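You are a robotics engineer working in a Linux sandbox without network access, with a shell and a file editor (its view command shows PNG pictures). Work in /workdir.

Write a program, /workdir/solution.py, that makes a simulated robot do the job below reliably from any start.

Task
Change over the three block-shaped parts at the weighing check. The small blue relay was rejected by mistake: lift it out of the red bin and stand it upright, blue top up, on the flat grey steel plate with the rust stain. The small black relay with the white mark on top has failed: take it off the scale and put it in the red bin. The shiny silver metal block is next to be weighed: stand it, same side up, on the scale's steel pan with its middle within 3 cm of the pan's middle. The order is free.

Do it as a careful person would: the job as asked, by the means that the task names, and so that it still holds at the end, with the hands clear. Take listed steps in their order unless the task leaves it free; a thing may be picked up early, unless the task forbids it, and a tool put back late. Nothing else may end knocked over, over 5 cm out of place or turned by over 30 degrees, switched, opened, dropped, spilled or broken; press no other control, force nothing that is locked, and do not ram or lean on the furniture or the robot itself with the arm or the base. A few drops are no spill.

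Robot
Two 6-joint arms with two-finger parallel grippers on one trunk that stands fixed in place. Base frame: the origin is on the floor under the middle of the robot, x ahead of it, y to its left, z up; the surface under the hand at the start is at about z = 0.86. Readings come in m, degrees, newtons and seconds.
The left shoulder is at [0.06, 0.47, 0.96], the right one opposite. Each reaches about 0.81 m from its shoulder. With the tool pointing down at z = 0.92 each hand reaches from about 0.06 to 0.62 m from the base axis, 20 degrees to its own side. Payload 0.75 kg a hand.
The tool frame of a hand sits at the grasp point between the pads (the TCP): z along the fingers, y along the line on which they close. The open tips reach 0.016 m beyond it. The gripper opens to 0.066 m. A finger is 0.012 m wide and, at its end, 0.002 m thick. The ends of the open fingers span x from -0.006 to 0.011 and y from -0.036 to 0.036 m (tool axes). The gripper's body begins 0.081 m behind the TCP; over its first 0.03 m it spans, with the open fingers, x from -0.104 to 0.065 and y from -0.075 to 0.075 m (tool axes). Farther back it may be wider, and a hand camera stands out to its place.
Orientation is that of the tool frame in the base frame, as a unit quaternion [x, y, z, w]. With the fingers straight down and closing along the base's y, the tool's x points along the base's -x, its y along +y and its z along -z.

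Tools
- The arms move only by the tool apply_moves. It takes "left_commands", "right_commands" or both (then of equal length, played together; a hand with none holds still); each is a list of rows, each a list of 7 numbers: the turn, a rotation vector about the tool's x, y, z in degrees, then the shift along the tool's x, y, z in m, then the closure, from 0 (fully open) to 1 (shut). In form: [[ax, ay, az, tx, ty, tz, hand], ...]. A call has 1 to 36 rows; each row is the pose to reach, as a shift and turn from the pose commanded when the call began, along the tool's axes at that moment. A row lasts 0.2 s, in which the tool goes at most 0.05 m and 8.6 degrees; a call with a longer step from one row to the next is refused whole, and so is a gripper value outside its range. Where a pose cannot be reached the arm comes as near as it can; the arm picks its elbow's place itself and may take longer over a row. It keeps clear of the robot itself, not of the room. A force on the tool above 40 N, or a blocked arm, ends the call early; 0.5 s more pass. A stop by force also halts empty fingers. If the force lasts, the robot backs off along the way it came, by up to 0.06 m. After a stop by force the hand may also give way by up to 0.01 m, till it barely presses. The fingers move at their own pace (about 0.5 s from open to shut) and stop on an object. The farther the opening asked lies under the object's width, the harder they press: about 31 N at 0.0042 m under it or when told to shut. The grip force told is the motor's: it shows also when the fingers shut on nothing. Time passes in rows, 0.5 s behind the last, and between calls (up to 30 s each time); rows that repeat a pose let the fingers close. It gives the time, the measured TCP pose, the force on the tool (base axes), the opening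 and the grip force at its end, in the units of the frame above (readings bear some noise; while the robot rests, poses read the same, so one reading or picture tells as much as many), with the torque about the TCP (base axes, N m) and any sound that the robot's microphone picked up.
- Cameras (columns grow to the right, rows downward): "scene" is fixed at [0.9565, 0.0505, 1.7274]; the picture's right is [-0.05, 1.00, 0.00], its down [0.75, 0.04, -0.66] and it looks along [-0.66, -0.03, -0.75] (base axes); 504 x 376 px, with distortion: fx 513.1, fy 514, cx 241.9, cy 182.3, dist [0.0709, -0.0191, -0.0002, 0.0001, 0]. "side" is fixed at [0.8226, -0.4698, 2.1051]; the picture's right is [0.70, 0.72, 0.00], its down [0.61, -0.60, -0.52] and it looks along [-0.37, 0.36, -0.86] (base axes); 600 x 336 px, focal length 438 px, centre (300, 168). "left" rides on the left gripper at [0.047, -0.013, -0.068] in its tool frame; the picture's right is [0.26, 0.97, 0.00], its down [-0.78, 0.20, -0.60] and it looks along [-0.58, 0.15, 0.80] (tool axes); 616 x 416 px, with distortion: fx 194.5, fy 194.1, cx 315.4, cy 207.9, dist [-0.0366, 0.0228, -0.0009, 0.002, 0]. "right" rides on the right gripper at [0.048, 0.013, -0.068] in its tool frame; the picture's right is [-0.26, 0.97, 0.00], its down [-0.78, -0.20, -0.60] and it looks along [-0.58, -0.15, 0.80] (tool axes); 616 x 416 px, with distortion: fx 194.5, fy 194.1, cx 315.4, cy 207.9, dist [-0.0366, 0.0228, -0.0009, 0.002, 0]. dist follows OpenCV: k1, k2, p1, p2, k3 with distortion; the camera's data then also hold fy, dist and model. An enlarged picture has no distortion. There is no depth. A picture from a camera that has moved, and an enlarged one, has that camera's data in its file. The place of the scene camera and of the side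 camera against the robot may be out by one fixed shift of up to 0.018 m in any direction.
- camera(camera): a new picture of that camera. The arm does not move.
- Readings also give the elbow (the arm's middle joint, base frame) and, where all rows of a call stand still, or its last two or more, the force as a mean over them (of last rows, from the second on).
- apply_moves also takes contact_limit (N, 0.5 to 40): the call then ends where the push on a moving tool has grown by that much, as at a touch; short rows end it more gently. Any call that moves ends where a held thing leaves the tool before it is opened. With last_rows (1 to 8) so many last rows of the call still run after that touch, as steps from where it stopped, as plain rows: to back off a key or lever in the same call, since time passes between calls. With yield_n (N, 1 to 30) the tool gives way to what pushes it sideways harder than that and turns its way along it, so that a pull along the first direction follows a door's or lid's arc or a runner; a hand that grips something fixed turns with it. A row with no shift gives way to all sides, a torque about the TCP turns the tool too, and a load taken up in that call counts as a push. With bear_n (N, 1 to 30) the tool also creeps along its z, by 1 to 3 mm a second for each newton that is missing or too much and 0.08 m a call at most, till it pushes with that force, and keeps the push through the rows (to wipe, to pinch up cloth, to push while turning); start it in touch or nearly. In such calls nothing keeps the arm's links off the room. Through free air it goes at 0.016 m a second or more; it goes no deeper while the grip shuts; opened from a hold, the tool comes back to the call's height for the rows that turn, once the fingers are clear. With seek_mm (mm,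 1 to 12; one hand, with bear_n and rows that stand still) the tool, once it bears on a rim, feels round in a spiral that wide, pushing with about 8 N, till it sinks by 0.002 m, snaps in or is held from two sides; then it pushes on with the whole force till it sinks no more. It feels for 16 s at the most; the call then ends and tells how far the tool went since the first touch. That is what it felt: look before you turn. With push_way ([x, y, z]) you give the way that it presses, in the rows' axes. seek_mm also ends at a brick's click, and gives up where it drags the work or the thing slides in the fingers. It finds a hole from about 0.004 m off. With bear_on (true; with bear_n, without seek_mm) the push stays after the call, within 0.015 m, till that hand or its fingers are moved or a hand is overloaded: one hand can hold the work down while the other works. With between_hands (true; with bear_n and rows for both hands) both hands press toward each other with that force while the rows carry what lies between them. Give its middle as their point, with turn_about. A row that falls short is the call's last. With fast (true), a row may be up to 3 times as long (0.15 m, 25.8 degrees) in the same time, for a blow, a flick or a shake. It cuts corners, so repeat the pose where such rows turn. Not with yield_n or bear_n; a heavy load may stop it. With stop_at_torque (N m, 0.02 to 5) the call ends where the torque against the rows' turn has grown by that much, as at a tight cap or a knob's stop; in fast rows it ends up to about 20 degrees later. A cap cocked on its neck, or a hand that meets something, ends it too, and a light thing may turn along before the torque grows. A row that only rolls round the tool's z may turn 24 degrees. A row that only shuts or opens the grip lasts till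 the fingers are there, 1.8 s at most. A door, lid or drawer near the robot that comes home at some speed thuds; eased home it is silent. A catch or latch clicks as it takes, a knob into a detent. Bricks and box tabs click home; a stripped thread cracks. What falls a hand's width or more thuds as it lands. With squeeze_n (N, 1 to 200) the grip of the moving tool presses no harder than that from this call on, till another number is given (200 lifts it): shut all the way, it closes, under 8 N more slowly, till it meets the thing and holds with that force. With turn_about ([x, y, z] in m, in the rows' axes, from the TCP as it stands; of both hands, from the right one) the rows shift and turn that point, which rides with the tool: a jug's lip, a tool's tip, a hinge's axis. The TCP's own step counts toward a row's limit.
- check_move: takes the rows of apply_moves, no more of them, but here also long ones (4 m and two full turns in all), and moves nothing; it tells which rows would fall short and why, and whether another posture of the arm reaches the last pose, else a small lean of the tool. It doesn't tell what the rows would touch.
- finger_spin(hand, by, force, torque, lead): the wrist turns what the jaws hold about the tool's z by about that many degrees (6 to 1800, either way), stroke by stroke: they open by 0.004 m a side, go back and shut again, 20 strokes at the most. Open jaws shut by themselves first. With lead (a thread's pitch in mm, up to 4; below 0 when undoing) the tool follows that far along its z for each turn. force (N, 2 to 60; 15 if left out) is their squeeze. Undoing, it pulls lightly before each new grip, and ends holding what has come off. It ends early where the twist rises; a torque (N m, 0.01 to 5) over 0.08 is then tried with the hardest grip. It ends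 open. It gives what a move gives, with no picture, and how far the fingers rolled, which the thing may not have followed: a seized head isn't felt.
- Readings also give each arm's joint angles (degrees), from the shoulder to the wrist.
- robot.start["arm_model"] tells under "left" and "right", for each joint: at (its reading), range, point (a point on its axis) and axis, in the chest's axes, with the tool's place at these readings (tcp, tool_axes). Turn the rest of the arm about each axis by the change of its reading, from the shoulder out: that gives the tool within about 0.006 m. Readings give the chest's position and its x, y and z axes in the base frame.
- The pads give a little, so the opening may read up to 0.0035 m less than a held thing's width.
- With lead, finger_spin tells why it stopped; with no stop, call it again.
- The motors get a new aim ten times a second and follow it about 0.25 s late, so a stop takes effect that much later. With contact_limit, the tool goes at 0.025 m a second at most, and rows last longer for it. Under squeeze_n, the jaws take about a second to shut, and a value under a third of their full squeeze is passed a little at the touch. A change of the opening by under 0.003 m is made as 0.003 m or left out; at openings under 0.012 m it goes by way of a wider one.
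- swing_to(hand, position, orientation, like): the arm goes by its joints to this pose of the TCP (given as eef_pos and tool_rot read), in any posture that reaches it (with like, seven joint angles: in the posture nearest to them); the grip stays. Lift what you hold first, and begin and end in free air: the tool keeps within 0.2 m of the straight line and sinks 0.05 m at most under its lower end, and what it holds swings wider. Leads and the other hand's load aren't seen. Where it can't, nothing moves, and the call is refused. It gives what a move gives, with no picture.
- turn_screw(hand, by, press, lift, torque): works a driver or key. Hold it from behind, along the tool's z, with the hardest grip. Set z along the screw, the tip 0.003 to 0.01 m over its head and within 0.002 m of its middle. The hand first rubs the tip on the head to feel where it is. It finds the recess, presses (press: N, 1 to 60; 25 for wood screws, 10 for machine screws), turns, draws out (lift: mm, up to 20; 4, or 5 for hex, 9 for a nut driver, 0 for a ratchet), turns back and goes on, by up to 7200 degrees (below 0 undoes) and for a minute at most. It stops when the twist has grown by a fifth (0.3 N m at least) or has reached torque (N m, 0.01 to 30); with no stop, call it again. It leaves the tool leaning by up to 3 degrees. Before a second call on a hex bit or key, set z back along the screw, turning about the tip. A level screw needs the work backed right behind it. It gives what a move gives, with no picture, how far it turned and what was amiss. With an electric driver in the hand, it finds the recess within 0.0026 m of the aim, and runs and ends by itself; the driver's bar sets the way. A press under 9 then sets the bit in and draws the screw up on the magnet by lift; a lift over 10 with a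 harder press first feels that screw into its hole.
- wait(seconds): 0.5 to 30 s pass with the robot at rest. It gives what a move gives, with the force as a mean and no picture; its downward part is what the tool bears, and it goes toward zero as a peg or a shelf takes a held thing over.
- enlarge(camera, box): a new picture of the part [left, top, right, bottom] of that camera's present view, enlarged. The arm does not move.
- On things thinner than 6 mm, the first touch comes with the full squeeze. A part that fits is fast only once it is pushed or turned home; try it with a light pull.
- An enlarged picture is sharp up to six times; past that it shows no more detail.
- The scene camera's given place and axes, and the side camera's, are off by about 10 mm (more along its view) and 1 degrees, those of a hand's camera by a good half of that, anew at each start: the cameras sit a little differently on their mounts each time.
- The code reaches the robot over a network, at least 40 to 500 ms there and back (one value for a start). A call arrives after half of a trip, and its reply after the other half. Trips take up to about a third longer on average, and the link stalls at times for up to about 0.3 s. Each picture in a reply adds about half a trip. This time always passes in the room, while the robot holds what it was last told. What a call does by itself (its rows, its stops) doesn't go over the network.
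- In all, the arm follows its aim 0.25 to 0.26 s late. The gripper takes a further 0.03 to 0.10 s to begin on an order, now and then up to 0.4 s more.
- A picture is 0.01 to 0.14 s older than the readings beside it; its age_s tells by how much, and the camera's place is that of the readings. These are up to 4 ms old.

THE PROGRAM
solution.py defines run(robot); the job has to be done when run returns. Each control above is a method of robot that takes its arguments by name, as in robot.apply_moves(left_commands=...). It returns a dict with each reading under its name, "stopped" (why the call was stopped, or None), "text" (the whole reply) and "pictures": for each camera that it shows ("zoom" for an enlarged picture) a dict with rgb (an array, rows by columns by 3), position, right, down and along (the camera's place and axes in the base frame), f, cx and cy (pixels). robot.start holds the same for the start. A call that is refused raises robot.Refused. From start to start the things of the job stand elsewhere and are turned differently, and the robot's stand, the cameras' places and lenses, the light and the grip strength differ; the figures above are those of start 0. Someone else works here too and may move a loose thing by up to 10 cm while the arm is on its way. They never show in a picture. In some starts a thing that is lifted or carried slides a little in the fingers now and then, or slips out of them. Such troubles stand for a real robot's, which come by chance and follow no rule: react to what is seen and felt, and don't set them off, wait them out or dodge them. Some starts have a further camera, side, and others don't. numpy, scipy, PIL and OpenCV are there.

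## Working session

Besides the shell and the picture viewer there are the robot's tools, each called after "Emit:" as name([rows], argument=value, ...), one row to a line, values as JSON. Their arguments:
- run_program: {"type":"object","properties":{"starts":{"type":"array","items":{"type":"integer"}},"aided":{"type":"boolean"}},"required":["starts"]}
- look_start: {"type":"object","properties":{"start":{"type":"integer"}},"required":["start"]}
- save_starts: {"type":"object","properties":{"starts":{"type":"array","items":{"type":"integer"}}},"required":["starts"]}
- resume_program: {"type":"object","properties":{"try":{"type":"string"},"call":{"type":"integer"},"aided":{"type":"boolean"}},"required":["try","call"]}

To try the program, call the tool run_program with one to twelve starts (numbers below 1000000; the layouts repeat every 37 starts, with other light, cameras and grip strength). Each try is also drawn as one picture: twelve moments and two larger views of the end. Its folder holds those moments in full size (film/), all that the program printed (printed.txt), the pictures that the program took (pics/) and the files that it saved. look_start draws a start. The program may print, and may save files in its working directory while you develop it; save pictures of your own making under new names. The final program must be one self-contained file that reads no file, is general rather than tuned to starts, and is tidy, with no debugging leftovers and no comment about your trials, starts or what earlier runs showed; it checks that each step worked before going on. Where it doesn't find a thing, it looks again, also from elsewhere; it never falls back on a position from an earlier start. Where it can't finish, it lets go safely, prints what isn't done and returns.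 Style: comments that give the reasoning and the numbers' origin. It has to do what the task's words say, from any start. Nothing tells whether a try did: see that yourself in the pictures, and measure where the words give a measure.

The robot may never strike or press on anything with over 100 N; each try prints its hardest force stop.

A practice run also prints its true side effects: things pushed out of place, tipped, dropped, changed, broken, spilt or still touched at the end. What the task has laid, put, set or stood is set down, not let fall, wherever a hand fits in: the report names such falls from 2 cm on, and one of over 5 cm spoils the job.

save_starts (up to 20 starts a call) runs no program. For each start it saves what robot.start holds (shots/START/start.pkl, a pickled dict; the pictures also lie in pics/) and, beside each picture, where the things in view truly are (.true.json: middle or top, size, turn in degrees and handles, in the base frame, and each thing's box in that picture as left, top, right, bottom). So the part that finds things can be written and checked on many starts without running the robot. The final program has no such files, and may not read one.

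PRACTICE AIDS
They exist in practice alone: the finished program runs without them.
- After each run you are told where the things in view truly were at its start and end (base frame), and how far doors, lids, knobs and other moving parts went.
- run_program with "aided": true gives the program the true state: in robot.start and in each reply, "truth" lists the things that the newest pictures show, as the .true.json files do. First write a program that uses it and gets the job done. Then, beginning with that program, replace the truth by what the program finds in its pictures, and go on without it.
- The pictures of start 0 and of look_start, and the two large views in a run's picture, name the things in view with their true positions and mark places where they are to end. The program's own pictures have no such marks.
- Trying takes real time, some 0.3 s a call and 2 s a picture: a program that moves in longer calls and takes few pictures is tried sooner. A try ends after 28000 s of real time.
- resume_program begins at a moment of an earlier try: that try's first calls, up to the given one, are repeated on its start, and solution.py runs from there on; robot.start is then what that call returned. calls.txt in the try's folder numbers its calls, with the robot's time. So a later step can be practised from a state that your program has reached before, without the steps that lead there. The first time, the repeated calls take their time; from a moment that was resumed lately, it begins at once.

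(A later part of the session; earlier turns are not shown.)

```bash
cd /workdir; cat src/c_world.py
```

```text
# ------------------------------------------------------------------------------------ things

BIN_FLOOR, PLATE_TOP, PAN_TOP = BENCH + BIN_WALL, BENCH + PLATE_SIZE[2], BENCH + PAN_SIZE[2]
WHOLE_BENCH = ((0.43, 0.0), 0.58)         # middle and radius of a search
LEVELS = (BENCH, BIN_FLOOR, PLATE_TOP, BENCH + PANEL_SIZE[2], PAN_TOP)


def patch(x0, x1, y0, y1, z):
    """Sample points spread over a level rectangle."""
    return np.array([(x, y, z) for x in np.linspace(x0, x1, 4) for y in np.linspace(y0, y1, 4)])


def solid(x0, x1, y0, y1, z0, z1):
    """A box for clearance tests: middle and half sizes."""
    low, high = np.array([x0, y0, z0]), np.array([x1, y1, z1])
    return (low + high) / 2, (high - low) / 2


class Fingertips:
    """The last 36 mm of both fingers; their outline tells where the hand camera is mounted."""

    def __init__(self, opening):
        self.solids = [prism(rings[0], rings[1]) for rings in finger_rings(opening)]

    def outline(self, eye):
        return [("shade", *silhouette(faces, edges[:4] + edges[8:], eye, 0.002, 0.001))
                for faces, edges in self.solids]


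class Shape:
    """A thing in one attitude, with its origin in the middle of its underside.

    patches lists colours and where they must show; period is the range of turns to tell apart;
    cell is the step of a search for it; enough is the score that counts as seen.  The bin's and
    the scale's fronts are on the worker's side, so half a turn covers them.
    """
    channel = "any"
    upright = True
    righting = np.zeros(3)                  # for a lying part, a quarter turn toward upright

    def __init__(self, size, period, cell, enough, patches):
        self.size, self.period, self.cell, self.enough = np.array(size), period, cell, enough
        self.patches = patches
        length, width, height = size
        self.top = centred_ring(length, width, height)
        self.faces, self.edges = prism(centred_ring(length, width, 0), self.top)
        self.solids = [solid(-length / 2, length / 2, -width / 2, width / 2, 0, height)]
        self.decks = self.solids                                   # what a part can stand on

    def outline(self, eye):
        """Runs of edge points seen from the eye: the image they show in, points, ways inward."""
        return [(self.channel, *rim(self.top, eye, self.size[0] / 15, 0.012))]


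class Bin(Shape):
    channel = "red"

    def __init__(self):
        x, y, z = BIN_SIZE[0] / 2, BIN_SIZE[1] / 2, BIN_SIZE[2]
        super().__init__(BIN_SIZE, np.pi, 0.005, 0.45,
                         [("red", patch(-0.3 * x, 0.9 * x, -0.85 * y, 0.85 * y, z))])
        self.faces, self.edges = bin_shape()
        wall = BIN_WALL
        self.solids = [solid(-x, x, -y, -y + wall, 0, z), solid(-x, x, y - wall, y, 0, z),
                       solid(x - 3 * wall, x, -y, y, 0, z),      # with its stacking ledge
                       solid(-x, -x + 2 * wall, -y, y, 0, BIN_FRONT),
                       solid(-x, -x + wall, -y, -y + BIN_FLANGE, 0, z),
                       solid(-x, -x + wall, y - BIN_FLANGE, y, 0, z)]
        self.decks = [solid(-x, x, -y, y, 0, wall)]

    def outline(self, eye):
        return [(self.channel, *silhouette(self.faces, self.edges, eye, 0.01, 0.01))]


class Scale(Shape):
    """The scale, with its origin under the middle of the pan."""

    def __init__(self):
        x, y, z = PAN_SIZE[0] / 2, PAN_SIZE[1] / 2, PAN_SIZE[2]
        depth, width, height = PANEL_SIZE
        super().__init__(PAN_SIZE, np.pi, 0.005, 0.35,
                         [("metal", patch(-0.8 * x, 0.8 * x, -0.8 * y, 0.8 * y, z)),
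                          ("slate", patch(-x - 0.06, -x - 0.025, -0.9 * y, -0.25 * y, height))])
        self.solids.append(solid(-x - depth, x + 0.005, -width / 2, width / 2, 0, height))


class Plate(Shape):
    def __init__(self):
        z = PLATE_SIZE[2]
        super().__init__(PLATE_SIZE, np.pi, 0.003, 0.35,
                         [("rust", patch(-0.012, 0.012, -0.01, 0.01, z)),
                          ("metal", np.vstack([patch(0.04, 0.055, -0.032, 0.032, z),
                                               patch(-0.055, -0.04, -0.032, 0.032, z)]))])


class Relay(Shape):
    """A coloured cover on a black skirt a third of the height; when lying, its top faces +x."""
    channel = "shade"

    def __init__(self, colour, upright):
        side, _, height = RELAY_SIZE
        if upright:
            super().__init__(RELAY_SIZE, np.pi / 2, 0.0015, 0.52,
                             [(colour, patch(-0.011, 0.011, -0.011, 0.011, height))])
        else:
            period = np.pi if colour == "black" else 2 * np.pi      # black ends look alike
            super().__init__((height, side, side), period, 0.0015, 0.52,
                             [(colour, patch(-0.002, 0.02, -0.011, 0.011, side)),
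                              ("black", patch(-0.02, -0.013, -0.011, 0.011, side))])
            self.righting = np.array([0, -np.pi / 2, 0])
        self.colour, self.upright = colour, upright

    def righted(self):
        return Relay(self.colour, True)

    def outline(self, eye):
        return [(self.channel, *silhouette(self.faces, self.edges, eye, 0.003, 0.003))]


class Block(Shape):
    """A shiny box with rounded edges.  Its sides mirror the bench and hardly show.

    It may stand on any face.  Top and underside look alike; the top is the one that faces more
    nearly the given way.
    """
    channel = "light"

    def __init__(self, size, way=UP):
        x, y, z = size[0] / 2 - BLOCK_ROUNDING, size[1] / 2 - BLOCK_ROUNDING, size[2]
        super().__init__(size, np.pi, 0.0015, 0.42,
                         [("metal", patch(-0.6 * x, 0.6 * x, -0.6 * y, 0.6 * y, z))])
        narrow, _, high = (np.eye(3)[size.index(side)] for side in BLOCK_SIZE)
        self.heads = high if high @ way >= 0 else -high        # the way its top faces
        self.upright = self.heads[2] == 1
        self.righting = np.pi / 2 * (narrow if high[2] else np.cross(self.heads, UP))
        self.crown = ring(-x, x, -y, y, z - BLOCK_ROUNDING)
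        self.core = prism(ring(-x, x, -y, y, BLOCK_ROUNDING / 2), self.crown)
        self.flat = centred_ring(*(sorted(BLOCK_INSET, reverse=x > y) if high[2] else (2 * x, 2 * y)), z)

    def righted(self):
        turn = frame(turn=self.righting)[:3, :3].round()
        return Block(tuple(np.abs(turn) @ self.size), turn @ self.heads)

    def outline(self, eye):
        border, inward = silhouette(*self.core, eye, 0.003, 0.001)
        runs = [("any", border - BLOCK_ROUNDING * inward, inward)]
        if np.linalg.norm(eye) < 0.22:
            return runs + [("any", *rim(self.flat, eye, 0.002, 0.003))]
        # From afar the flat's border is too fine to see.  The top then mirrors the ceiling, and is
        # bright as far round each edge as the mirrored ray rises by 40 degrees.
        points, ways = along_edges(ring_edges(self.crown), 0.003, 0.001)
        toward = unit(eye - points - ways * dot(eye - points, ways)[:, None])
        normals = unit(toward + unit(np.cross(ways, UP) + 0.9 * UP))
        return runs + [("light", points + BLOCK_ROUNDING * normals, np.cross(toward, ways))]


class Thing:
    """Something on the bench.  Its x, y and turn are in the filter; base is its underside's z."""

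    def __init__(self, name, *shapes):
        self.name, self.shapes, self.shape = name, shapes, shapes[0]
        self.base, self.known = BENCH, False
        self.maybe = []                     # the shapes it may have, while its attitude is in doubt


def top_face_candidates(view, camera, shape, base, middle, radius, cover, allowed):
    """The likeliest places (x, y, turn) for a shape within a square about the middle.

    The picture is laid flat on the plane of the shape's top.  There the top is a rectangle of
    known size, and each place and turn is scored by the edges and colours that it would cover.
    """
    cell = shape.cell
    inner = int(radius / cell) + 1
    border = int(0.85 * max(shape.size[:2]) / cell) + 2
    steps = np.arange(-inner - border, inner + border + 1) * cell
    grid = np.stack(np.meshgrid(middle[0] + steps, middle[1] + steps, [base + shape.size[2]]), -1)[:, :, 0]
    pixels, usable = view.pixels(into(camera, grid))
    usable &= sample(view.masked, pixels) == 0
    coarse = grid[::4, ::4]
    clear = first_hit(cover, np.zeros(3), into(camera, coarse.reshape(-1, 3))) > 0.97
    clear = clear.reshape(coarse.shape[:2]).repeat(4, 0).repeat(4, 1)
    usable &= clear[:len(steps), :len(steps)]
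    core = np.s_[border:-border, border:-border]
    wanted = usable[core] & allowed(grid[core])
    if not wanted.any():
        return []
    # Only the rectangle that holds wanted places is worked through.
    left, up, columns, rows = cv2.boundingRect(wanted.astype(np.uint8))
    crop = np.s_[up:up + rows + 2 * border, left:left + columns + 2 * border]
    grid, pixels, usable = grid[crop], pixels[crop], usable[crop]
    wanted = wanted[up:up + rows, left:left + columns]
    flat = sample(view.channels[shape.channel], pixels).reshape(*usable.shape, -1)
    dy, dx = np.gradient(flat, axis=(0, 1))
    xx, xy, yy = (4 * (a * b).mean(axis=2) for a, b in ((dx, dx), (dx, dy), (dy, dy)))
    # What cannot be seen counts a little, so that a partly hidden thing is still found.
    colours = [np.where(usable, sample(view.colours[name], pixels), 0.4) for name, _ in shape.patches]

    def mean_at(image, points, turn):
        cells = np.rint(carry(frame(turn=turn * UP), points) / cell).astype(int) + border
        return sum(image[j:j + rows, i:i + columns] for i, j, _ in cells) / len(cells)

    best, best_turn = np.zeros((rows, columns)), np.zeros((rows, columns))
    turn_step = 3 * cell / max(shape.size[:2])       # moves a corner by about two cells
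    for turn in np.linspace(-0.5, 0.5, int(shape.period / turn_step), endpoint=False) * shape.period:
        c, s = np.cos(turn), np.sin(turn)
        first = np.sqrt(np.abs(c * c * xx + 2 * c * s * xy + s * s * yy))
        second = np.sqrt(np.abs(xx + yy - first ** 2))
        facing = [edge_strength(np.maximum(a - 0.7 * b, 0)) for a, b in ((second, first), (first, second))]
        facing = [np.where(usable, cv2.dilate(e.astype(np.float32), np.ones((3, 3))), 0.3) for e in facing]
        sides = [mean_at(facing[k % 2], np.linspace(0.88 * a + 0.12 * b, 0.12 * a + 0.88 * b, 7), turn)
                 for k, (a, b) in enumerate(ring_edges(shape.top))]
        score = np.mean([np.sqrt(side + 0.05) for side in sides], axis=0) ** 2
        for image, (_, points) in zip(colours, shape.patches):
            score = score * mean_at(image, points, turn)
        best_turn[score > best] = turn
        best = np.maximum(best, score)
    best *= wanted
    found = []
    for _ in range(3):
        j, i = np.unravel_index(best.argmax(), best.shape)
        if best[j, i] > max(0.08, 0.5 * found[0][0] if found else 0):
            found.append((best[j, i], *grid[j + border, i + border, :2], best_turn[j, i]))
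        cv2.circle(best, (int(i), int(j)), int(0.4 * min(shape.size[:2]) / cell), 0, -1)
    return [np.array(place) for _, *place in found]


class Sighting:
    """A shape fitted to a view at a place (x, y, turn) on a base, and how well it agrees."""

    def __init__(self, view, camera, shape, base, fit, cover, by_colour):
        self.view, self.shape, self.base, self.fit = view, shape, base, fit
        self.place = place_of(camera @ fit.pose)
        self.colour = 1.0
        for name, points in shape.patches if by_colour else []:
            points = carry(fit.pose, points)
            pixels, usable = view.pixels(points)
            usable &= sample(view.masked, pixels[None])[0] == 0
            usable &= first_hit(cover, np.zeros(3), points) > 0.97
            usable &= -unit(points) @ fit.pose[:3, 2] > 0.4       # a grazing look shows only reflections
            if usable.mean() > 0.25:
                self.colour = min(self.colour, sample(view.colours[name], pixels[None])[0][usable].mean())
        # Print, glare and shadows may spoil up to 40 % of a patch; half an outline is plenty.
        self.likeness = fit.match * soft(self.colour, 0.15, 0.6)
        self.score = self.likeness * soft(fit.share, 0.1, 0.5) ** 0.5
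        self.good = self.score > shape.enough
        # A view speaks for or against the thing by how much of it shows, in full from 60 pixels.
        pixels = shape.size.max() * view.focal[0] / np.linalg.norm(fit.pose[:3, 3])
        self.weight = soft(fit.share, 0.15, 0.6) * min(pixels / 60, 1)
        self.evidence = self.weight * (self.likeness - shape.enough)


class World:
    """A Kalman filter over the robot's errors and the things' places."""

    # How far a loose thing may be from where a search or an earlier look put it: x, y, turn.
    LOOSE = np.array([0.006, 0.006, 8 * DEG])

    def __init__(self, start):
        self.bin, self.scale = Thing("red bin", Bin()), Thing("scale", Scale())
        self.plate = Thing("steel plate", Plate())
        self.blue = Thing("blue relay", Relay("blue", True), Relay("blue", False))
        self.black = Thing("black relay", Relay("black", True), Relay("black", False))
        # A block on its side passes for an upright one in a search.
        narrow, long, high = BLOCK_SIZE
        self.block = Thing("silver block", Block(BLOCK_SIZE), Block((narrow, high, long)))
        self.fixtures = (self.bin, self.scale, self.plate)
        self.parts = (self.blue, self.black, self.block)
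        self.things = self.fixtures + self.parts
        self.blue.base, self.black.base = BIN_FLOOR, PAN_TOP       # where the task says they are
        self.links, self.mounts = {}, {}
        self.snags = {side: [] for side in SIDES}                  # poses in which an arm was stopped
        # Starting doubts, after the task's figures: tool off by 2 to 6 degrees, mostly in the
        # wrist; hand cameras by 6 mm and 0.6 degrees; fixed ones by 10 + 18 mm and 1 degree.
        doubts = {thing: self.LOOSE for thing in self.things}
        for side in SIDES:
            self.links[side] = Linkage(start["arm_model"][side], np.array(start["chest position"]))
            self.mounts[side] = np.linalg.inv(tool_reading(start, side)) @ View(side, start["pictures"][side]).told
            doubts[side, "joints"] = np.array([1, 1, 1.2, 2.5, 2.5, 2.5]) * DEG
            doubts[side] = [0.006] * 3 + [0.5 * DEG] * 3
        self.fixed_cameras = [name for name in start["pictures"] if name not in SIDES]
        for name in self.fixed_cameras:
            doubts[name] = [0.015, 0.015, 0.022] + [1.2 * DEG] * 3
        ends = np.cumsum([len(doubt) for doubt in doubts.values()])
        self.slots = {key: np.arange(end - len(doubts[key]), end) for key, end in zip(doubts, ends)}
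        self.state = np.zeros(ends[-1])
        self.covariance = np.diag(np.concatenate(list(doubts.values())) ** 2)

    # Poses that follow from the state.

    def true_tool(self, side, reading, state=None):
        state = self.state if state is None else state
        return self.links[side].shifted(reading, state[self.slots[side, "joints"]])

    def reading_for(self, side, tool):
        """What the arm reads when its tool truly has this pose."""
        reading = tool
        for _ in range(3):
            reading = reading @ np.linalg.inv(self.true_tool(side, reading)) @ tool
        return reading

    def camera_pose(self, view, state=None):
        state = self.state if state is None else state
        pose, error = view.told, state[self.slots[view.camera]]
        if view.camera in SIDES:
            mount = self.mounts[view.camera]
            pose = self.true_tool(view.camera, pose @ np.linalg.inv(mount), state) @ mount
        return pose @ frame(error[:3], error[3:])

    def place(self, thing):
        return self.state[self.slots[thing]]

    def pose(self, thing):
        return standing(self.place(thing), thing.base)

    def within(self, thing, points, margin):
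        """Which points lie over the thing, at least the margin inside its border."""
        return (np.abs(into(self.pose(thing), points)[..., :2]) < thing.shape.size[:2] / 2 - margin).all(-1)

    def ground(self, points):
        """The height of the surface under each point."""
        height = np.full(points.shape[:-1], BENCH)
        for thing in self.fixtures:
            for middle, half in thing.shape.decks * thing.known:
                over = (np.abs(into(self.pose(thing), points) - middle)[..., :2] < half[:2]).all(-1)
                height = np.where(over, np.maximum(height, BENCH + middle[2] + half[2]), height)
        return height

    def clearance(self, points, without=None, grace=0.0):
        """How near each set of points (sets by points by 3) comes to the bench and the things.

        Points with a grace are meant to come close to what the part stands on, and count as that
        much higher over bench, plate and scale.
        """
        raised = points + np.multiply.outer(grace, UP)
        nearest = raised[..., 2].min(axis=-1) - BENCH
        for thing in self.things:
            if thing.known and thing is not without:
                local = into(self.pose(thing), raised if thing in (self.plate, self.scale) else points)
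                x, y, z = np.moveaxis(local, -1, 0).astype(np.float32)
                for middle, half in thing.shape.solids:
                    gap = sum(np.maximum(np.abs(along - m) - h, 0) ** 2
                              for along, m, h in zip((x, y, z), middle.tolist(), half.tolist()))
                    nearest = np.minimum(nearest, np.sqrt(gap.min(axis=-1)))
        return nearest

    # The filter.

    def put(self, thing, shape, base, place):
        """Starts a thing afresh at a place, unrelated to all that was known of it."""
        slot = self.slots[thing]
        thing.shape, thing.base, thing.known = shape, base, True
        self.state[slot] = place
        self.covariance[slot, :] = self.covariance[:, slot] = 0
        self.covariance[slot, slot] = (self.LOOSE * 10) ** 2

    def arm_moved(self, side, distance):
        """The offsets change with posture and load: about 0.3 degrees over 0.2 m."""
        slot = self.slots[side, "joints"]
        self.covariance[slot, slot] += (np.array([0.15, 0.2, 0.2, 0.3, 0.3, 0.3]) * DEG) ** 2 * distance / 0.2

    def _slope(self, relative, state, keys):
        """A pose that depends on the state, and its derivative."""
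        pose, slope = relative(state), np.zeros((6, len(state)))
        for index in np.concatenate([self.slots[key] for key in keys]):
            slope[:, index] = offset(pose, relative(state + 1e-6 * (np.arange(len(state)) == index))) / 1e-6
        return pose, slope

    def _camera_keys(self, view):
        return [view.camera] + [(view.camera, "joints")] * (view.camera in SIDES)

    def _update(self, relative, keys, fit):
        """Takes in a fitted pose, relinearising since the first errors are several degrees."""
        state = self.state
        for _ in range(3):
            pose, slope = self._slope(relative, state, keys)
            shared = self.covariance @ slope.T
            gain = shared @ np.linalg.solve(np.eye(6) + fit.information @ slope @ shared, fit.information)
            state = self.state + gain @ (slope @ (state - self.state) - offset(fit.pose, pose))
        self.state = state
        self.covariance = self.covariance - gain @ shared.T
        self.covariance = (self.covariance + self.covariance.T) / 2

    # Looking.

    def hand_view(self, side, picture, faces):
        """A hand camera's view with these faces, given in the tool's frame, masked out."""
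        view = View(side, picture)
        view.mask_out(carry(self._tool_in_camera(side, self.state), faces))
        return view

    def _tool_in_camera(self, side, state):
        error = state[self.slots[side]]
        return np.linalg.inv(self.mounts[side] @ frame(error[:3], error[3:]))

    def find_mount(self, side, picture, opening):
        """Fits the fingertips; tells whether they were seen well enough to count."""
        def relative(state):
            return self._tool_in_camera(side, state)

        pose, slope = self._slope(relative, self.state, [side])
        fit = Fit(View(side, picture), Fingertips(opening), pose, slope @ self.covariance @ slope.T, [])
        if fit.match > 0.6:
            self._update(relative, [side], fit)
        return fit.match > 0.6

    def _cover(self, camera, thing):
        """Faces of the bin and the scale that may hide the thing, in the camera's frame."""
        return [into(camera, carry(self.pose(other), face)) for other in (self.bin, self.scale)
                if other.known and other is not thing for face in other.shape.faces]

    def _sight(self, view, thing, shape, base, place, doubt, by_colour=True):
        """Fits a shape near a place.  Without a doubt, the place is the filter's and as sure."""
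        def relative(state):
            return np.linalg.inv(self.camera_pose(view, state)) @ standing(state[slot], base)

        slot, state = self.slots[thing], self.state.copy()
        state[slot] = place
        keys = self._camera_keys(view) + [thing] * (doubt is None)
        pose, slope = self._slope(relative, state, keys)
        spread = slope @ self.covariance @ slope.T + np.diag([0.001] * 3 + [0.2 * DEG] * 3) ** 2
        if doubt is not None:
            # The search has absorbed the camera's error along the bench; tilt and height remain.
            level = np.array([0, 0, 1, 1, 1, 0])
            spread = spread * np.outer(level, level) + np.diag(np.insert(doubt, 2, [0, 0, 0])) ** 2
        camera = self.camera_pose(view)
        cover = self._cover(camera, thing)
        return Sighting(view, camera, shape, base, Fit(view, shape, pose, spread, cover), cover, by_colour)

    def check(self, view, thing):
        """The thing as it shows at its known place."""
        doubt = None if thing in (self.bin, self.scale) else self.LOOSE
        sightings = [self._sight(view, thing, shape, thing.base, self.place(thing), doubt, thing in self.parts)
                     for shape in thing.maybe or [thing.shape]]
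        return max(sightings, key=lambda sighting: sighting.score)

    def search(self, view, thing, middle, radius, fallen):
        """Sightings within the radius; a fallen part may lie on any side and on anything."""
        camera, turn, sightings = self.camera_pose(view), self.place(thing)[2], []
        cover = self._cover(camera, thing)
        options = itertools.product(thing.shapes, LEVELS) if fallen else [(thing.shape, thing.base)]
        for shape, base in options:
            def allowed(points):
                if thing in self.fixtures:
                    return on_bench(points)
                free = on_bench(points) & (np.abs(self.ground(points) - base) < 1e-4)
                for other in self.parts:
                    if other.known and other is not thing:
                        free &= ~self.within(other, points, 0)
                return free

            doubt = np.array([4 * shape.cell, 4 * shape.cell, 8 * DEG])
            for place in top_face_candidates(view, camera, shape, base, middle, radius, cover, allowed):
                # Of the turns that look the same, the one nearest to the last known is taken.
                place[2] = turn + wrap(place[2] - turn, shape.period)
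                sightings.append(self._sight(view, thing, shape, base, place, doubt))
        return [sighting for sighting in sightings if sighting.good]

    def locate(self, thing, views, middle, radius, fallen=False):
        """Finds the thing anew, at the place that the views together speak for most."""
        found = [sighting for view in views for sighting in self.search(view, thing, middle, radius, fallen)]
        found = sorted(found, key=lambda sighting: -sighting.evidence)[:8]
        trials = [[first] + [self._sight(view, thing, first.shape, first.base, first.place, self.LOOSE)
                             for view in views if view is not first.view] for first in found]
        best = max(trials, key=lambda trial: sum(s.evidence for s in trial), default=[])
        self.dbg=[(round(sum(s.evidence for s in t),2),t[0].place[:2].round(2)) for t in trials]
        if sum(s.evidence for s in best) <= 0:
            return False
        for sighting in best:
            if sighting.good:
                self.accept(thing, sighting, afresh=sighting is best[0])
        return True

    def doubt_block(self, shape, pose, has_fallen):
        """Lists the ways in which the block may lie, found again after it had this shape and pose.

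        Its three sides are too alike to tell apart by eye, so the fingers will have to gauge them.
        That leaves open which end is the top.  But a block that falls rolls rather than skids, a
        quarter turn in about its own length.
        """
        block, now = self.block, self.pose(self.block)
        rolling = np.cross(UP, (now - pose)[:3, 3]) * has_fallen * (np.pi / 2) / BLOCK_SIZE[1]
        way = now[:3, :3].T @ (frame(turn=rolling) @ pose)[:3, :3] @ shape.heads
        block.maybe = [Block(size, way) for size in itertools.permutations(BLOCK_SIZE)]
        block.shape = next(each for each in block.maybe if (each.size == block.shape.size).all())

    def refresh(self, thing, view):
        """Looks for a known thing at its place and round it, and returns the best sighting."""
        sighting, before = self.check(view, thing), self.place(thing).copy()
        expected = sighting
        # Someone may have moved it, by 0.1 m at most.  Large things are often partly hidden by an
        # arm, so for them a match, poor or good, means little unless most of the outline is in view.
        if thing in self.parts and sighting.score < 0.65 or sighting.weight > 0.8 and sighting.score < 0.4:
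            for rival in self.search(view, thing, before, 0.11, False):
                credible = thing in self.parts or rival.weight > 0.8 and abs(wrap(rival.place[2] - before[2])) < 25 * DEG
                if credible and rival.score > max(sighting.score, max(expected.score, thing.shape.enough) + 0.1):
                    sighting = rival
        if sighting.good:
            change = sighting.place - before
            moved = np.hypot(*change[:2]) > 0.008 or abs(wrap(change[2], thing.shape.period)) > 8 * DEG
            moved = moved and (thing in self.parts or sighting is not expected)
            self.accept(thing, sighting, afresh=moved or sighting.shape is not thing.shape)
        return sighting

    def has_toppled(self, part, sighting):
        """Whether the part, lying some other way, explains the picture clearly better."""
        rivals = self.search(sighting.view, part, self.place(part), 0.03, fallen=True)
        return any(abs(rival.shape.size[2] - part.shape.size[2]) > 0.005 and rival.score > sighting.score + 0.08
                   for rival in rivals)

    def accept(self, thing, sighting, afresh):
        def relative(state):
            return np.linalg.inv(self.camera_pose(view, state)) @ standing(state[self.slots[thing]], thing.base)

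        view = sighting.view
        if afresh:
            self.put(thing, sighting.shape, sighting.base, sighting.place)
        self._update(relative, self._camera_keys(view) + [thing], sighting.fit)


def standing(place, base):
    return frame((place[0], place[1], base), place[2] * UP)


def place_of(pose):
    return np.array([pose[0, 3], pose[1, 3], np.arctan2(pose[1, 0], pose[0, 0])])


def on_bench(points):
    """The part of the bench that the arms serve: in front of the robot and between its shoulders."""
    return (points[..., 0] > 0.18) & (points[..., 0] < 0.68) & (np.abs(points[..., 1]) < 0.58)


def tool_reading(reply, side):
    tool = frame(reply[side + "_eef_pos"])
    tool[:3, :3] = Rotation.from_quat(reply[side + "_tool_rot"]).as_matrix()
    return tool
```

```bash
cd /workdir; cat src/d_plan.py src/e_arm.py
```

```text
# ---------------------------------------------------------------------------------- planning

# Shoulder to wrist.  The arm is straight at 0.606; nearer to that, the elbow's friction alone
# reads as the 40 N that stop a move.
REACH = 0.58
TRAVEL = BENCH + 0.18     # at this height the fingertips pass 37 mm over the bin's rim
HEADROOM = 0.022          # for a carried part: it may slide down by 15 mm, and the arm strays by 5
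TIGHTEST = 0.004          # no pose is used that comes nearer to anything
FINGERS_DOWN = np.diag([-1.0, 1.0, -1.0])


def tool_poses(attitudes):
    """Tool poses from rows of x, y, z, the lean as a level rotation vector, and the turn."""
    attitudes = np.atleast_2d(attitudes)
    lean = Rotation.from_rotvec(np.c_[attitudes[:, 3:5], np.zeros(len(attitudes))])
    tools = np.tile(np.eye(4), (len(attitudes), 1, 1))
    tools[:, :3, :3] = (lean * Rotation.from_rotvec(attitudes[:, 5:] * UP)).as_matrix() @ FINGERS_DOWN
    tools[:, :3, 3] = attitudes[:, :3]
    return tools


def attitude(link, tool):
    """The reverse of tool_poses, with the turn counted so that the wrist never rolls over its stop."""
    lean = unit(np.cross(-UP, tool[:3, 2])) * np.arccos(np.clip(-tool[2, 2], -1, 1))
    ahead = -(frame(turn=-lean) @ tool)[:3, 0]
    out = link.wrist(tool) - link.shoulder
    bearing = np.arctan2(out[1], out[0])
    return np.r_[tool[:3, 3], lean[:2], bearing + wrap(np.arctan2(ahead[1], ahead[0]) - bearing)]


def within_reach(link, tool):
    """The pose, leaned about its TCP toward the shoulder as far as the reach demands."""
    axis = unit(np.cross(tool[:3, 3] - link.shoulder, UP))
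    for angle in np.arange(0, 50) * DEG:
        leaned = frame(tool[:3, 3], axis * angle) @ frame(-tool[:3, 3]) @ tool
        if link.stretch(leaned) <= REACH:
            break
    return leaned


def step_count(a, b, step):
    """How many steps, of that length or 6 degrees at most, lead from one attitude to another."""
    return int(max(np.linalg.norm(b[:3] - a[:3]) / step, np.linalg.norm(b[3:] - a[3:]) / (6 * DEG))) + 1


def line(link, start, end, step):
    """Poses on the way from one pose to another, without the first."""
    a, b = attitude(link, start), attitude(link, end)
    return [within_reach(link, tool) for tool in tool_poses(np.linspace(a, b, step_count(a, b, step) + 1)[1:])]


def lifted(tool, height):
    return frame(height * UP) @ tool


def opening_for(width):
    """14 mm a side, twice what the arm strays on its way down, or all that the gripper has."""
    return min(width + 0.028, FULL_OPENING)


def hand_points(opening):
    """Points on the hand's edges, so close that no wall of the bin fits between, and their grace."""
    fingers = [edge for rings in finger_rings(opening) for a, b in zip(rings, rings[1:]) for edge in zip(a, b)]
    body = []
    for half, profile in HAND:
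        ends = [np.array([(x, y, z) for x, z in profile]) for y in (-half, half)]
        body += list(zip(*ends)) + [edge for end in ends for edge in zip(end, end[1:])]
    points = np.vstack([along_edges(fingers, 0.02)[0], along_edges(body, 0.009)[0]])
    points = np.unique(points.round(4), axis=0)
    return points, np.where(points[:, 2] > -0.03, 0.016, 0.0)


def grip_width(shape, grip):
    return np.abs(grip[:3, 1]).round() @ shape.size


def grips(shape):
    """Tool poses in a part's frame with the pads flat on two sides, their costs, and which are centred."""
    poses, costs, centred = [], [], []
    tilts = np.array([-50, -40, -30, -20, -10, -5, 0, 5, 10, 20, 30, 40, 50]) * DEG
    for quarter, tilt in itertools.product(range(4), tilts):
        axes = frame(turn=quarter * np.pi / 2 * UP)[:3, :3] @ FINGERS_DOWN @ frame(turn=(0, tilt, 0))[:3, :3]
        # Just over the middle, so that the part hangs steady, with the tips 7 mm off the ground.
        height = max(shape.size[2] / 2 + 0.004, TIP * np.cos(tilt) + 0.005 * abs(np.sin(tilt)) + 0.007)
        # Where room is short, the pads may sit higher or a sixth of the side off its middle.
        aside = shape.size[quarter % 2] / 6
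        for along, up in itertools.product((0, -aside, aside), (0, 0.006) if shape.size[2] > 0.04 else (0,)):
            pose = np.eye(4)
            pose[:3, :3] = axes
            pose[:3, 3] = (height + up) * UP - PAD_X * axes[:, 0] + along * np.cross(axes[:, 1], UP)
            poses.append(pose)
            centred.append(along == up == 0)
            # The block's long way leaves the open fingers only 6 mm a side.
            costs.append(1.0 * (along != 0) + 0.8 * (up != 0) + 4.0 * (grip_width(shape, pose) > 0.05))
    return np.array(poses), np.array(costs), np.array(centred)


def gauging_costs(part, tried):
    """What each grip costs as a means to learn how the part lies: much if its width tells nothing new."""
    if not part.maybe:
        return np.zeros(len(tried))
    telling = [len({grip_width(shape, grip) for shape in part.maybe}) > 1 for grip in tried]
    return np.where(telling, 0, 50) + np.abs(tried[:, 2, 0])


def skewed(shape, grip):
    """Poses leaned sideways or rolled from a grip, and their costs; closing pads square the part up."""
    poses, costs = [], []
    for lean, roll in itertools.product(np.array([-20, -10, 0, 10, 20]) * DEG, np.array([-20, 0, 20]) * DEG):
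        # Leaning lowers one fingertip, which the whole hand must make up for.
        dip = opening_for(grip_width(shape, grip)) / 2 * abs(np.sin(lean))
        poses.append(lifted(grip @ frame(turn=(lean, 0, roll)), dip))
        costs.append(np.hypot(lean, roll) / (4 * DEG))
    return np.array(poses), np.array(costs)


class Destination:
    """Where to set a part down: its frame's pose there, and how it will then stand."""

    def __init__(self, pose, shape, stand, rest):
        self.pose, self.shape, self.stand, self.rest = pose, shape, stand, rest


class Planner:
    """Chooses arm, grip and destination.  Costs are bare numbers: 1 is a slight awkwardness."""

    STOPOVER = 3.0        # what it costs to set a part down on the way and take it up again
    CRAMPED = 10.0        # from this cost on, a square grip has only some 6 mm of room
    DEAD_END = 100.0      # a stopover with no known way on is still better than nothing

    def __init__(self, world):
        self.world = world

    def cost(self, side, part, tools, opening):
        """How awkward each tool pose is for this arm; inf if out of reach or too tight."""
        link, shape = self.world.links[side], tools.shape[:-2]
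        tools = tools.reshape(-1, 4, 4)
        stretch, (twist, bend, roll) = link.stretch(tools), link.angles(tools).T[3:]
        lean = np.arccos(np.clip(-tools[:, 2, 2], -1, 1))
        # The wrist's stops are at 126 degrees of bend and 175 of roll.  It must also stay bent
        # downward: where it is straight, two of its axes fall together and swing wildly.
        possible = ((stretch < REACH - 0.002) & (lean < 53 * DEG) & (np.abs(roll) < 155 * DEG)
                    & (bend < 118 * DEG) & (bend * np.cos(twist) > 12 * DEG))
        points, grace = hand_points(opening)
        gap = np.zeros(len(tools))
        for batch in np.array_split(np.flatnonzero(possible), possible.sum() // 500 + 1):
            gap[batch] = self.world.clearance(carry(tools[batch], points), part, grace)
        cost = (1.5 * soft(stretch, 0.535, REACH) ** 2 + soft(np.abs(roll), 80 * DEG, 155 * DEG) ** 2
                + (lean / (35 * DEG)) ** 2 + 12 * soft(gap, 0.025, TIGHTEST) ** 3)
        # What has stopped the arm once may do so again, so a different attitude is tried there.
        for snag in self.world.snags[side]:
            near = soft(np.linalg.norm(tools[:, :3, 3] - snag[:3, 3], axis=1), 0.08, 0.04)
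            cost += 4 * near * soft(np.abs(tools - snag).max(axis=(1, 2)), 0.4, 0)
        return np.where(gap > TIGHTEST, cost, np.inf).reshape(shape)

    def grip_costs(self, side, part, shape, poses, tried):
        """The cost of each of these grips on the part at each of these poses."""
        widths = np.array([grip_width(shape, grip) for grip in tried])
        costs = np.empty((len(poses), len(tried)))
        for width in np.unique(widths):
            tools = poses[:, None] @ tried[None, widths == width]
            costs[:, widths == width] = self.cost(side, part, tools, opening_for(width))
        return costs

    def _free(self, part, spot, base):
        """Whether a part has level ground there and 25 mm of room, however it is turned."""
        radius = np.linalg.norm(part.shape.size[:2]) / 2
        circle = np.array([(np.cos(a), np.sin(a), 0) for a in np.arange(0, 2 * np.pi, np.pi / 8)])
        spot = np.array([spot[0], spot[1], base])
        level = np.abs(self.world.ground(spot + (radius + 0.008) * circle) - base).max() < 1e-4
        return level and self.world.clearance(spot + radius * circle + 0.002 * UP, part, 0.025) > 0.02

    def _crowding(self, part, spot):
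        """The cost of standing near another part, where the hand would be cramped later."""
        return sum(4 * soft(np.linalg.norm(self.world.place(other)[:2] - spot), 0.12, 0.06)
                   for other in self.world.parts if other.known and other is not part)

    def _destinations(self, part, shape, spots, stand_up, step):
        """The part on each free spot (x, y, base, cost) in every turn, as it lies or stood up."""
        after = shape.righted() if stand_up else shape
        tipping = frame(after.size[2] / 2 * UP, shape.righting * stand_up) @ frame(-shape.size[2] / 2 * UP)
        stands = [(standing((x, y, turn), base), cost + self._crowding(part, (x, y))) for x, y, base, cost in spots
                  if self._free(part, (x, y), base) for turn in np.arange(0, 2 * np.pi, step)]
        return [Destination(stand @ tipping, after, stand, cost) for stand, cost in stands]

    def goals(self, part, shape):
        """Where the task wants the part; the middle of its place is best."""
        world = self.world
        if part.maybe:
            return []
        if part is world.blue:
            holder, base = world.plate, PLATE_TOP
            spots = [(x, 0, abs(x) / 0.04) for x in (-0.04, -0.02, 0, 0.02, 0.04)]
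        elif part is world.black:
            holder, base = world.bin, BIN_FLOOR
            spots = [(x, y, abs(x + 0.03) / 0.1 + abs(y) / 0.04)
                     for x in (-0.07, -0.05, -0.03, 0, 0.03) for y in (-0.02, -0.01, 0, 0.01)]
        else:
            holder, base = world.scale, PAN_TOP
            spots = [(0, 0, 0), (-0.007, -0.007, 1.5)]
        spots = [(*carry(world.pose(holder), np.array([[x, y, 0]]))[0, :2], base, cost) for x, y, cost in spots]
        # The black relay may go into the bin as it lies.
        return self._destinations(part, shape, spots, not shape.upright and part is not world.black, 15 * DEG)

    def stopovers(self, part, shape):
        """Free spots in the reach of both arms, each with the cost of the way on from there."""
        world = self.world
        # The bench surely reaches as far toward the robot as the scale that stands on it.
        front = carry(world.pose(world.scale), np.array([[-PAN_SIZE[0] / 2 - PANEL_SIZE[0], 0, 0]]))[0, 0]
        spots = []
        for x, y in itertools.product(front + np.arange(0.04, 0.15, 0.025), np.arange(-0.12, 0.19, 0.03)):
            base = float(world.ground(np.array([x, y, 0])))
            if abs(base - BENCH) < 1e-4 or abs(base - PAN_TOP) < 1e-4:
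                spots.append((x, y, base, self.STOPOVER + 0.5 * (base > BENCH) + soft(x - front, 0.09, 0.04)))
        # Once it is on the pan, the heavy block had better stay there than be lifted down and up again.
        if part is world.block and part.base == PAN_TOP:
            spots = [(x, y, base, cost + self.STOPOVER * (base == BENCH)) for x, y, base, cost in spots]
            spots += [(*world.place(world.scale)[:2] + shift, PAN_TOP, self.STOPOVER)
                      for shift in itertools.product((-0.09, -0.05, 0), (-0.06, 0, 0.06))]
        goals, stood = self.goals(part, shape), []
        if not (shape.upright or part.maybe or part is world.black):
            stood = self._destinations(part, shape, spots, True, 30 * DEG)
            self._add_onward(part, stood, self.goals(part, shape.righted()))
        stops = self._destinations(part, shape, spots, False, 30 * DEG)
        self._add_onward(part, stops, goals + [stop for stop in stood if stop.rest < self.DEAD_END])
        return stops + stood

    def _best_of(self, side, part, shape, destinations, tried):
        """For each grip, the least cost of getting the part to one of the destinations, and which."""
        if not destinations or not len(tried):
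            return np.full(len(tried), np.inf), np.zeros(len(tried), int)
        costs = self.grip_costs(side, part, shape, np.array([d.pose for d in destinations]), tried)
        costs += np.array([d.rest for d in destinations])[:, None]
        return costs.min(axis=0), costs.argmin(axis=0)

    def _add_onward(self, part, stops, destinations):
        """Adds to each stop the cost of gauging the part there, or else of taking it to a destination."""
        if not stops:
            return
        shape, stands = stops[0].shape, np.array([stop.stand for stop in stops])
        best, (tried, own, centred) = np.full(len(stops), self.DEAD_END), grips(shape)
        tried, own = tried[centred], own[centred]
        for side in SIDES:
            rest = own + (gauging_costs(part, tried) if part.maybe
                          else self._best_of(side, part, shape, destinations, tried)[0])
            useful = np.argsort(rest)[:min(np.isfinite(rest).sum(), 16)]
            if len(useful):
                costs = self.grip_costs(side, part, shape, stands, tried[useful]) + rest[useful]
                best = np.minimum(best, costs.min(axis=1))
        for stop, cost in zip(stops, best):
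            stop.rest += cost

    def _approaches(self, side, part):
        """For each grip on the part, the cost of getting there and the pose to take, in its frame."""
        shape, (tried, own, _), pose = part.shape, grips(part.shape), self.world.pose(part)[None]
        costs = own + gauging_costs(part, tried) + self.grip_costs(side, part, shape, pose, tried)[0]
        # The block is too heavy for the pads to square it up.
        if costs.min() < self.CRAMPED or part is self.world.block:
            return costs, tried
        poses, extra = (np.array(each) for each in zip(*(skewed(shape, grip) for grip in tried)))
        costs = self.grip_costs(side, part, shape, pose, poses.reshape(-1, 4, 4)).reshape(extra.shape) + extra
        return own + costs.min(axis=1), poses[np.arange(len(tried)), costs.argmin(axis=1)]

    def pick(self, part):
        """The best way to take the part up, as cost, arm, grip and approach; inf if there is none."""
        shape, (tried, _, centred) = part.shape, grips(part.shape)
        options = {side: self._approaches(side, part) for side in SIDES}
        cheapest = min(costs.min() for costs, _ in options.values())
        best, choice = np.inf, (None, None, None)
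        for destinations in (self.goals, self.stopovers):
            if best < cheapest + self.STOPOVER + 2:
                break
            destinations = destinations(part, shape)
            for side, (costs, approaches) in options.items():
                # The 30 cheapest grips, and the centred ones that a stopover was chosen for.
                useful = np.flatnonzero(np.isfinite(costs) & (centred | (costs <= np.sort(costs)[29])))
                total = costs[useful] + self._best_of(side, part, shape, destinations, tried[useful])[0]
                if len(useful) and total.min() < best:
                    index = useful[total.argmin()]
                    best, choice = total.min(), (side, tried[index], approaches[index])
        return (best, *choice)

    def release(self, side, part, grip, tool):
        """The best destination for a part that the tool holds with this grip, or None."""
        link, best, choice = self.world.links[side], np.inf, None
        for destinations in (self.goals, self.stopovers):
            if best < self.STOPOVER + 2:
                break
            destinations = destinations(part, part.shape)
            for destination in destinations:
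                # Turning the wrist makes the way longer.
                destination.rest += abs(link.angles(destination.pose @ grip)[5] - link.angles(tool)[5]) / np.pi
            (cost,), (index,) = self._best_of(side, part, part.shape, destinations, grip[None])
            if cost < best:
                best, choice = cost, destinations[index]
        return choice

    def low_way(self, side, part, grip, start, end):
        """A way for the held part that hugs the ground, so that a slip does the least harm.

        It begins straight over the start and ends straight over the end, and keeps HEADROOM from
        everything.
        """
        link, hand = self.world.links[side], hand_points(grip_width(part.shape, grip))[0]
        points = np.vstack([hand, into(grip, along_edges(part.shape.edges, 0.009)[0])])
        a, b = attitude(link, start), attitude(link, end)
        stations = np.linspace(a, b, step_count(a, b, 0.015) + 1)

        def pose(station, height):
            return within_reach(link, tool_poses(np.r_[station[:2], height, station[3:]])[0])

        heights = []
        for station in stations:
            height = TRAVEL + 0.06
            while self.world.clearance(carry(pose(station, height - 0.005), points), part) > HEADROOM:
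                height -= 0.005
            heights.append(height)
        # Each station is passed at its neighbours' height at least, and short dips are bridged.
        heights = maximum_filter1d(minimum_filter1d(maximum_filter1d(heights, 5), 5), 3)
        heights[[0, -1]] = np.maximum(heights[[0, -1]], (a[2], b[2]))
        poses = [pose(station, height) for station, height in zip(stations, heights)]
        return poses[:1] + [tool for pair in zip(poses, poses[1:]) for tool in line(link, *pair, 0.022)]


# ------------------------------------------------------------------------------------ moving

class Mishap(Exception):
    """A step did not work out.  The job goes on from whatever the state then is."""


class Arm:
    """One arm, steered by where its tool truly is.

    Each joint lags behind its command: by one amount while it turns forward, and by less while
    it turns back.  In between, friction holds it.  Both amounts are learnt from move to move, and
    every command is aimed beyond its target by the one that applies.
    """

    PLAY = np.array([0.3, 1.8, 1.0, 0.25, 0.55, 0.3]) * DEG      # between the two, as measured
    # More lag than this means that something is in the way, and pushing harder would be wrong.
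    LEAST_LAG = np.array([-1.2, -4.5, -3.0, -1.5, -1.5, -1.5]) * DEG
    MOST_LAG = np.array([1.2, 1.5, 2.0, 1.5, 2.0, 1.5]) * DEG

    def __init__(self, robot, world, side):
        self.robot, self.world, self.side, self.link = robot, world, side, world.links[side]
        self.command = self.reading = tool_reading(robot.start, side)
        self.forward_lag = np.array([0.15, 0.2, 0.2, 0.2, 0.3, 0.15]) * DEG
        self.opening = robot.start[side + "_width"]
        self.closure = float(np.clip(1 - self.opening / FULL_OPENING, 0, 1))
        self.part = self.grip = None        # what it holds, and the tool's pose in that part's frame
        self.last_move = np.zeros(3)
        self.mount_known = False

    @property
    def tool(self):
        return self.world.true_tool(self.side, self.reading)

    @property
    def lag(self):
        return wrap(self.link.angles(self.command) - self.link.angles(self.reading))

    def _play(self, aims, **options):
        """Runs through these commanded poses; tells why it was stopped, if it was."""
        steps = [offset(self.command, aim) for aim in aims]
        rows = [[*(step[3:] / DEG).tolist(), *step[:3].tolist(), self.closure] for step in steps]
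        try:
            reply = self.robot.apply_moves(**{self.side + "_commands": rows}, **options)
        except self.robot.Refused as refusal:
            raise Mishap(f"a move of the {self.side} arm was refused: {refusal}") from refusal
        lag, before, self.reading = self.lag, self.reading, tool_reading(reply, self.side)
        self.opening, stopped = reply[self.side + "_width"], reply["stopped"]
        # A call that ends early, or feels its way, leaves the command where the arm has got to.
        if stopped or options:
            self.command = self.reading
        elif "out of reach" in reply["text"]:
            self.command, stopped = self.link.shifted(self.reading, lag), "out of reach"
        else:
            self.command = aims[-1]
        way, self.last_move = offset(before, self.reading), (self.reading - before)[:3, 3]
        self.world.arm_moved(self.side, np.linalg.norm(way[:3]) + 0.15 * np.linalg.norm(way[3:]))
        return stopped

    def _steer(self, tools):
        """One call through these true poses; tells why it was stopped, if it was."""
        start = self.link.angles(self.reading)
        angles, lag, heading, aims = start, self.lag, np.zeros(6), [self.command]
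        for tool in tools:
            reading = self.world.reading_for(self.side, tool)
            # A turn of under 0.15 degrees is worth no change of direction.
            turn = wrap(self.link.angles(reading) - angles)
            turn *= np.abs(turn) > 0.15 * DEG
            angles, heading = angles + turn, np.where(turn != 0, np.sign(turn), heading)
            lag = np.select([turn > 0, turn < 0], [self.forward_lag, self.forward_lag - self.PLAY], lag)
            aim = self.link.shifted(reading, np.clip(lag, self.LEAST_LAG, self.MOST_LAG))
            # No step may be longer than a row allows: 0.05 m and 8.6 degrees.
            last, step = aims[-1], offset(aims[-1], aim)
            count = int(max(np.linalg.norm(step[:3]) / 0.045, np.linalg.norm(step[3:]) / (8 * DEG))) + 1
            aims += [last @ frame(step[:3] * k / count, step[3:] * k / count) for k in range(1, count + 1)]
        stopped = self._play(aims[1:])
        if not stopped:
            # A joint that has kept turning shows one of its two lags; any other lies between them.
            moving = heading * wrap(self.link.angles(self.reading) - start) > 0.3 * DEG
            between = np.clip(self.forward_lag, self.lag, self.lag + self.PLAY)
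            self.forward_lag = np.where(moving, self.lag + self.PLAY * (heading < 0), between)
        return stopped

    def has_lost_part(self):
        return self.part is not None and self.opening < grip_width(self.part.shape, self.grip) - 0.008

    def load_pose(self):
        """Where the held part is, or was when it slipped out: the arm runs on by some 25 mm."""
        overrun = unit(self.last_move) * min(np.linalg.norm(self.last_move), 0.025) * self.has_lost_part()
        return frame(-overrun) @ self.tool @ np.linalg.inv(self.grip)

    def _check_load(self):
        if self.has_lost_part():
            raise Mishap(f"the {self.part.name} has slipped out")

    def _snag(self, what):
        self.world.snags[self.side].append(self.tool)
        raise Mishap(f"the {self.side} arm {what}")

    def follow(self, tools, stride):
        """Goes through the poses, taking the lag anew after every stride of them."""
        for first in range(0, len(tools), stride):
            stopped = self._steer(tools[first:first + stride])
            self._check_load()
            if stopped:
                self._snag(f"was stopped: {stopped}")

    def settle(self, tool, tolerance):
        """Corrects until the TCP, and the hand 0.08 m behind it, are that near the pose.

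        Up and down it allows more: the shoulder has the most play.
        """
        tool = within_reach(self.link, tool)
        for _ in range(6):
            shift, turn = (tool - self.tool)[:3, 3] * (1, 1, 0.7), offset(self.tool, tool)[3:]
            error = max(np.linalg.norm(shift), 0.08 * np.linalg.norm(turn))
            if error < tolerance:
                return
            self.follow([tool], 1)
        # Friction accounts for 10 mm at most.
        if error > tolerance + 0.01:
            self._snag("does not get to its aim")

    def go(self, tool, tolerance, step=0.02, stride=10):
        self.follow(line(self.link, self.tool, tool, step), stride)
        self.settle(tool, tolerance)

    def creep(self, tool, tolerance):
        """A careful move among things: 0.05 m a second, corrected every 30 mm."""
        self.go(tool, tolerance, 0.01, 3)

    def rise(self, height):
        """Straight up to a height; nothing on the bench overhangs, so that is always free."""
        if self.tool[2, 3] < height - 0.005:
            self.follow(line(self.link, self.tool, lifted(self.tool, height - self.tool[2, 3]), 0.015), 3)

    def travel(self, tool):
        """Over the top of everything to above the pose."""
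        self.rise(TRAVEL)
        above = lifted(tool, max(TRAVEL - tool[2, 3], 0))
        self.go(above, 0.008, 0.02 if self.part else 0.035)

    def set_fingers(self, opening):
        self.closure = float(1 - opening / FULL_OPENING)
        self._play([self.command] * 2)

    def touch_down(self, tool):
        """Lowers the held part until it bears on something; the pose is where that should happen.

        A part that has slid in the fingers touches early, so the last 15 mm are felt.  The force
        reading is mostly friction, and the robot's own light push does the feeling.  In 15 rows it
        creeps farther than friction can hold back: no headway then means contact.
        """
        self.creep(lifted(tool, 0.015), 0.003)
        self.dbg=[]
        for _ in range(5):
            before, down = self.tool[2, 3], -self.reading[2, :3]
            stopped = self._play([self.command] * 15, bear_n=4, push_way=down.tolist())
            self.dbg.append((0,before-self.tool[2,3]))
            gap = self.tool[2, 3] - tool[2, 3]
            if stopped or before - self.tool[2, 3] < 0.001 or gap < -0.012:
                break
        self._check_load()
        # The fingers reach 35 mm down a part, so it cannot have slid farther than that.
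        if not -0.012 < gap < 0.035:
            raise Mishap(f"the {self.part.name} found no footing at the expected height")

    def look(self):
        """A view from the hand's camera, with fingers and load masked out."""
        if not self.mount_known and not self.part:
            # This part of the picture holds both open fingertips.
            zoom = self.robot.enlarge(camera=self.side, box=[200, 100, 430, 255])["pictures"]["zoom"]
            self.mount_known = self.world.find_mount(self.side, zoom, self.opening)
        picture = self.robot.camera(camera=self.side)["pictures"][self.side]
        load = [into(self.grip, self.part.shape.faces)] if self.part else []
        return self.world.hand_view(self.side, picture, np.vstack([finger_faces(self.opening)] + load))
```

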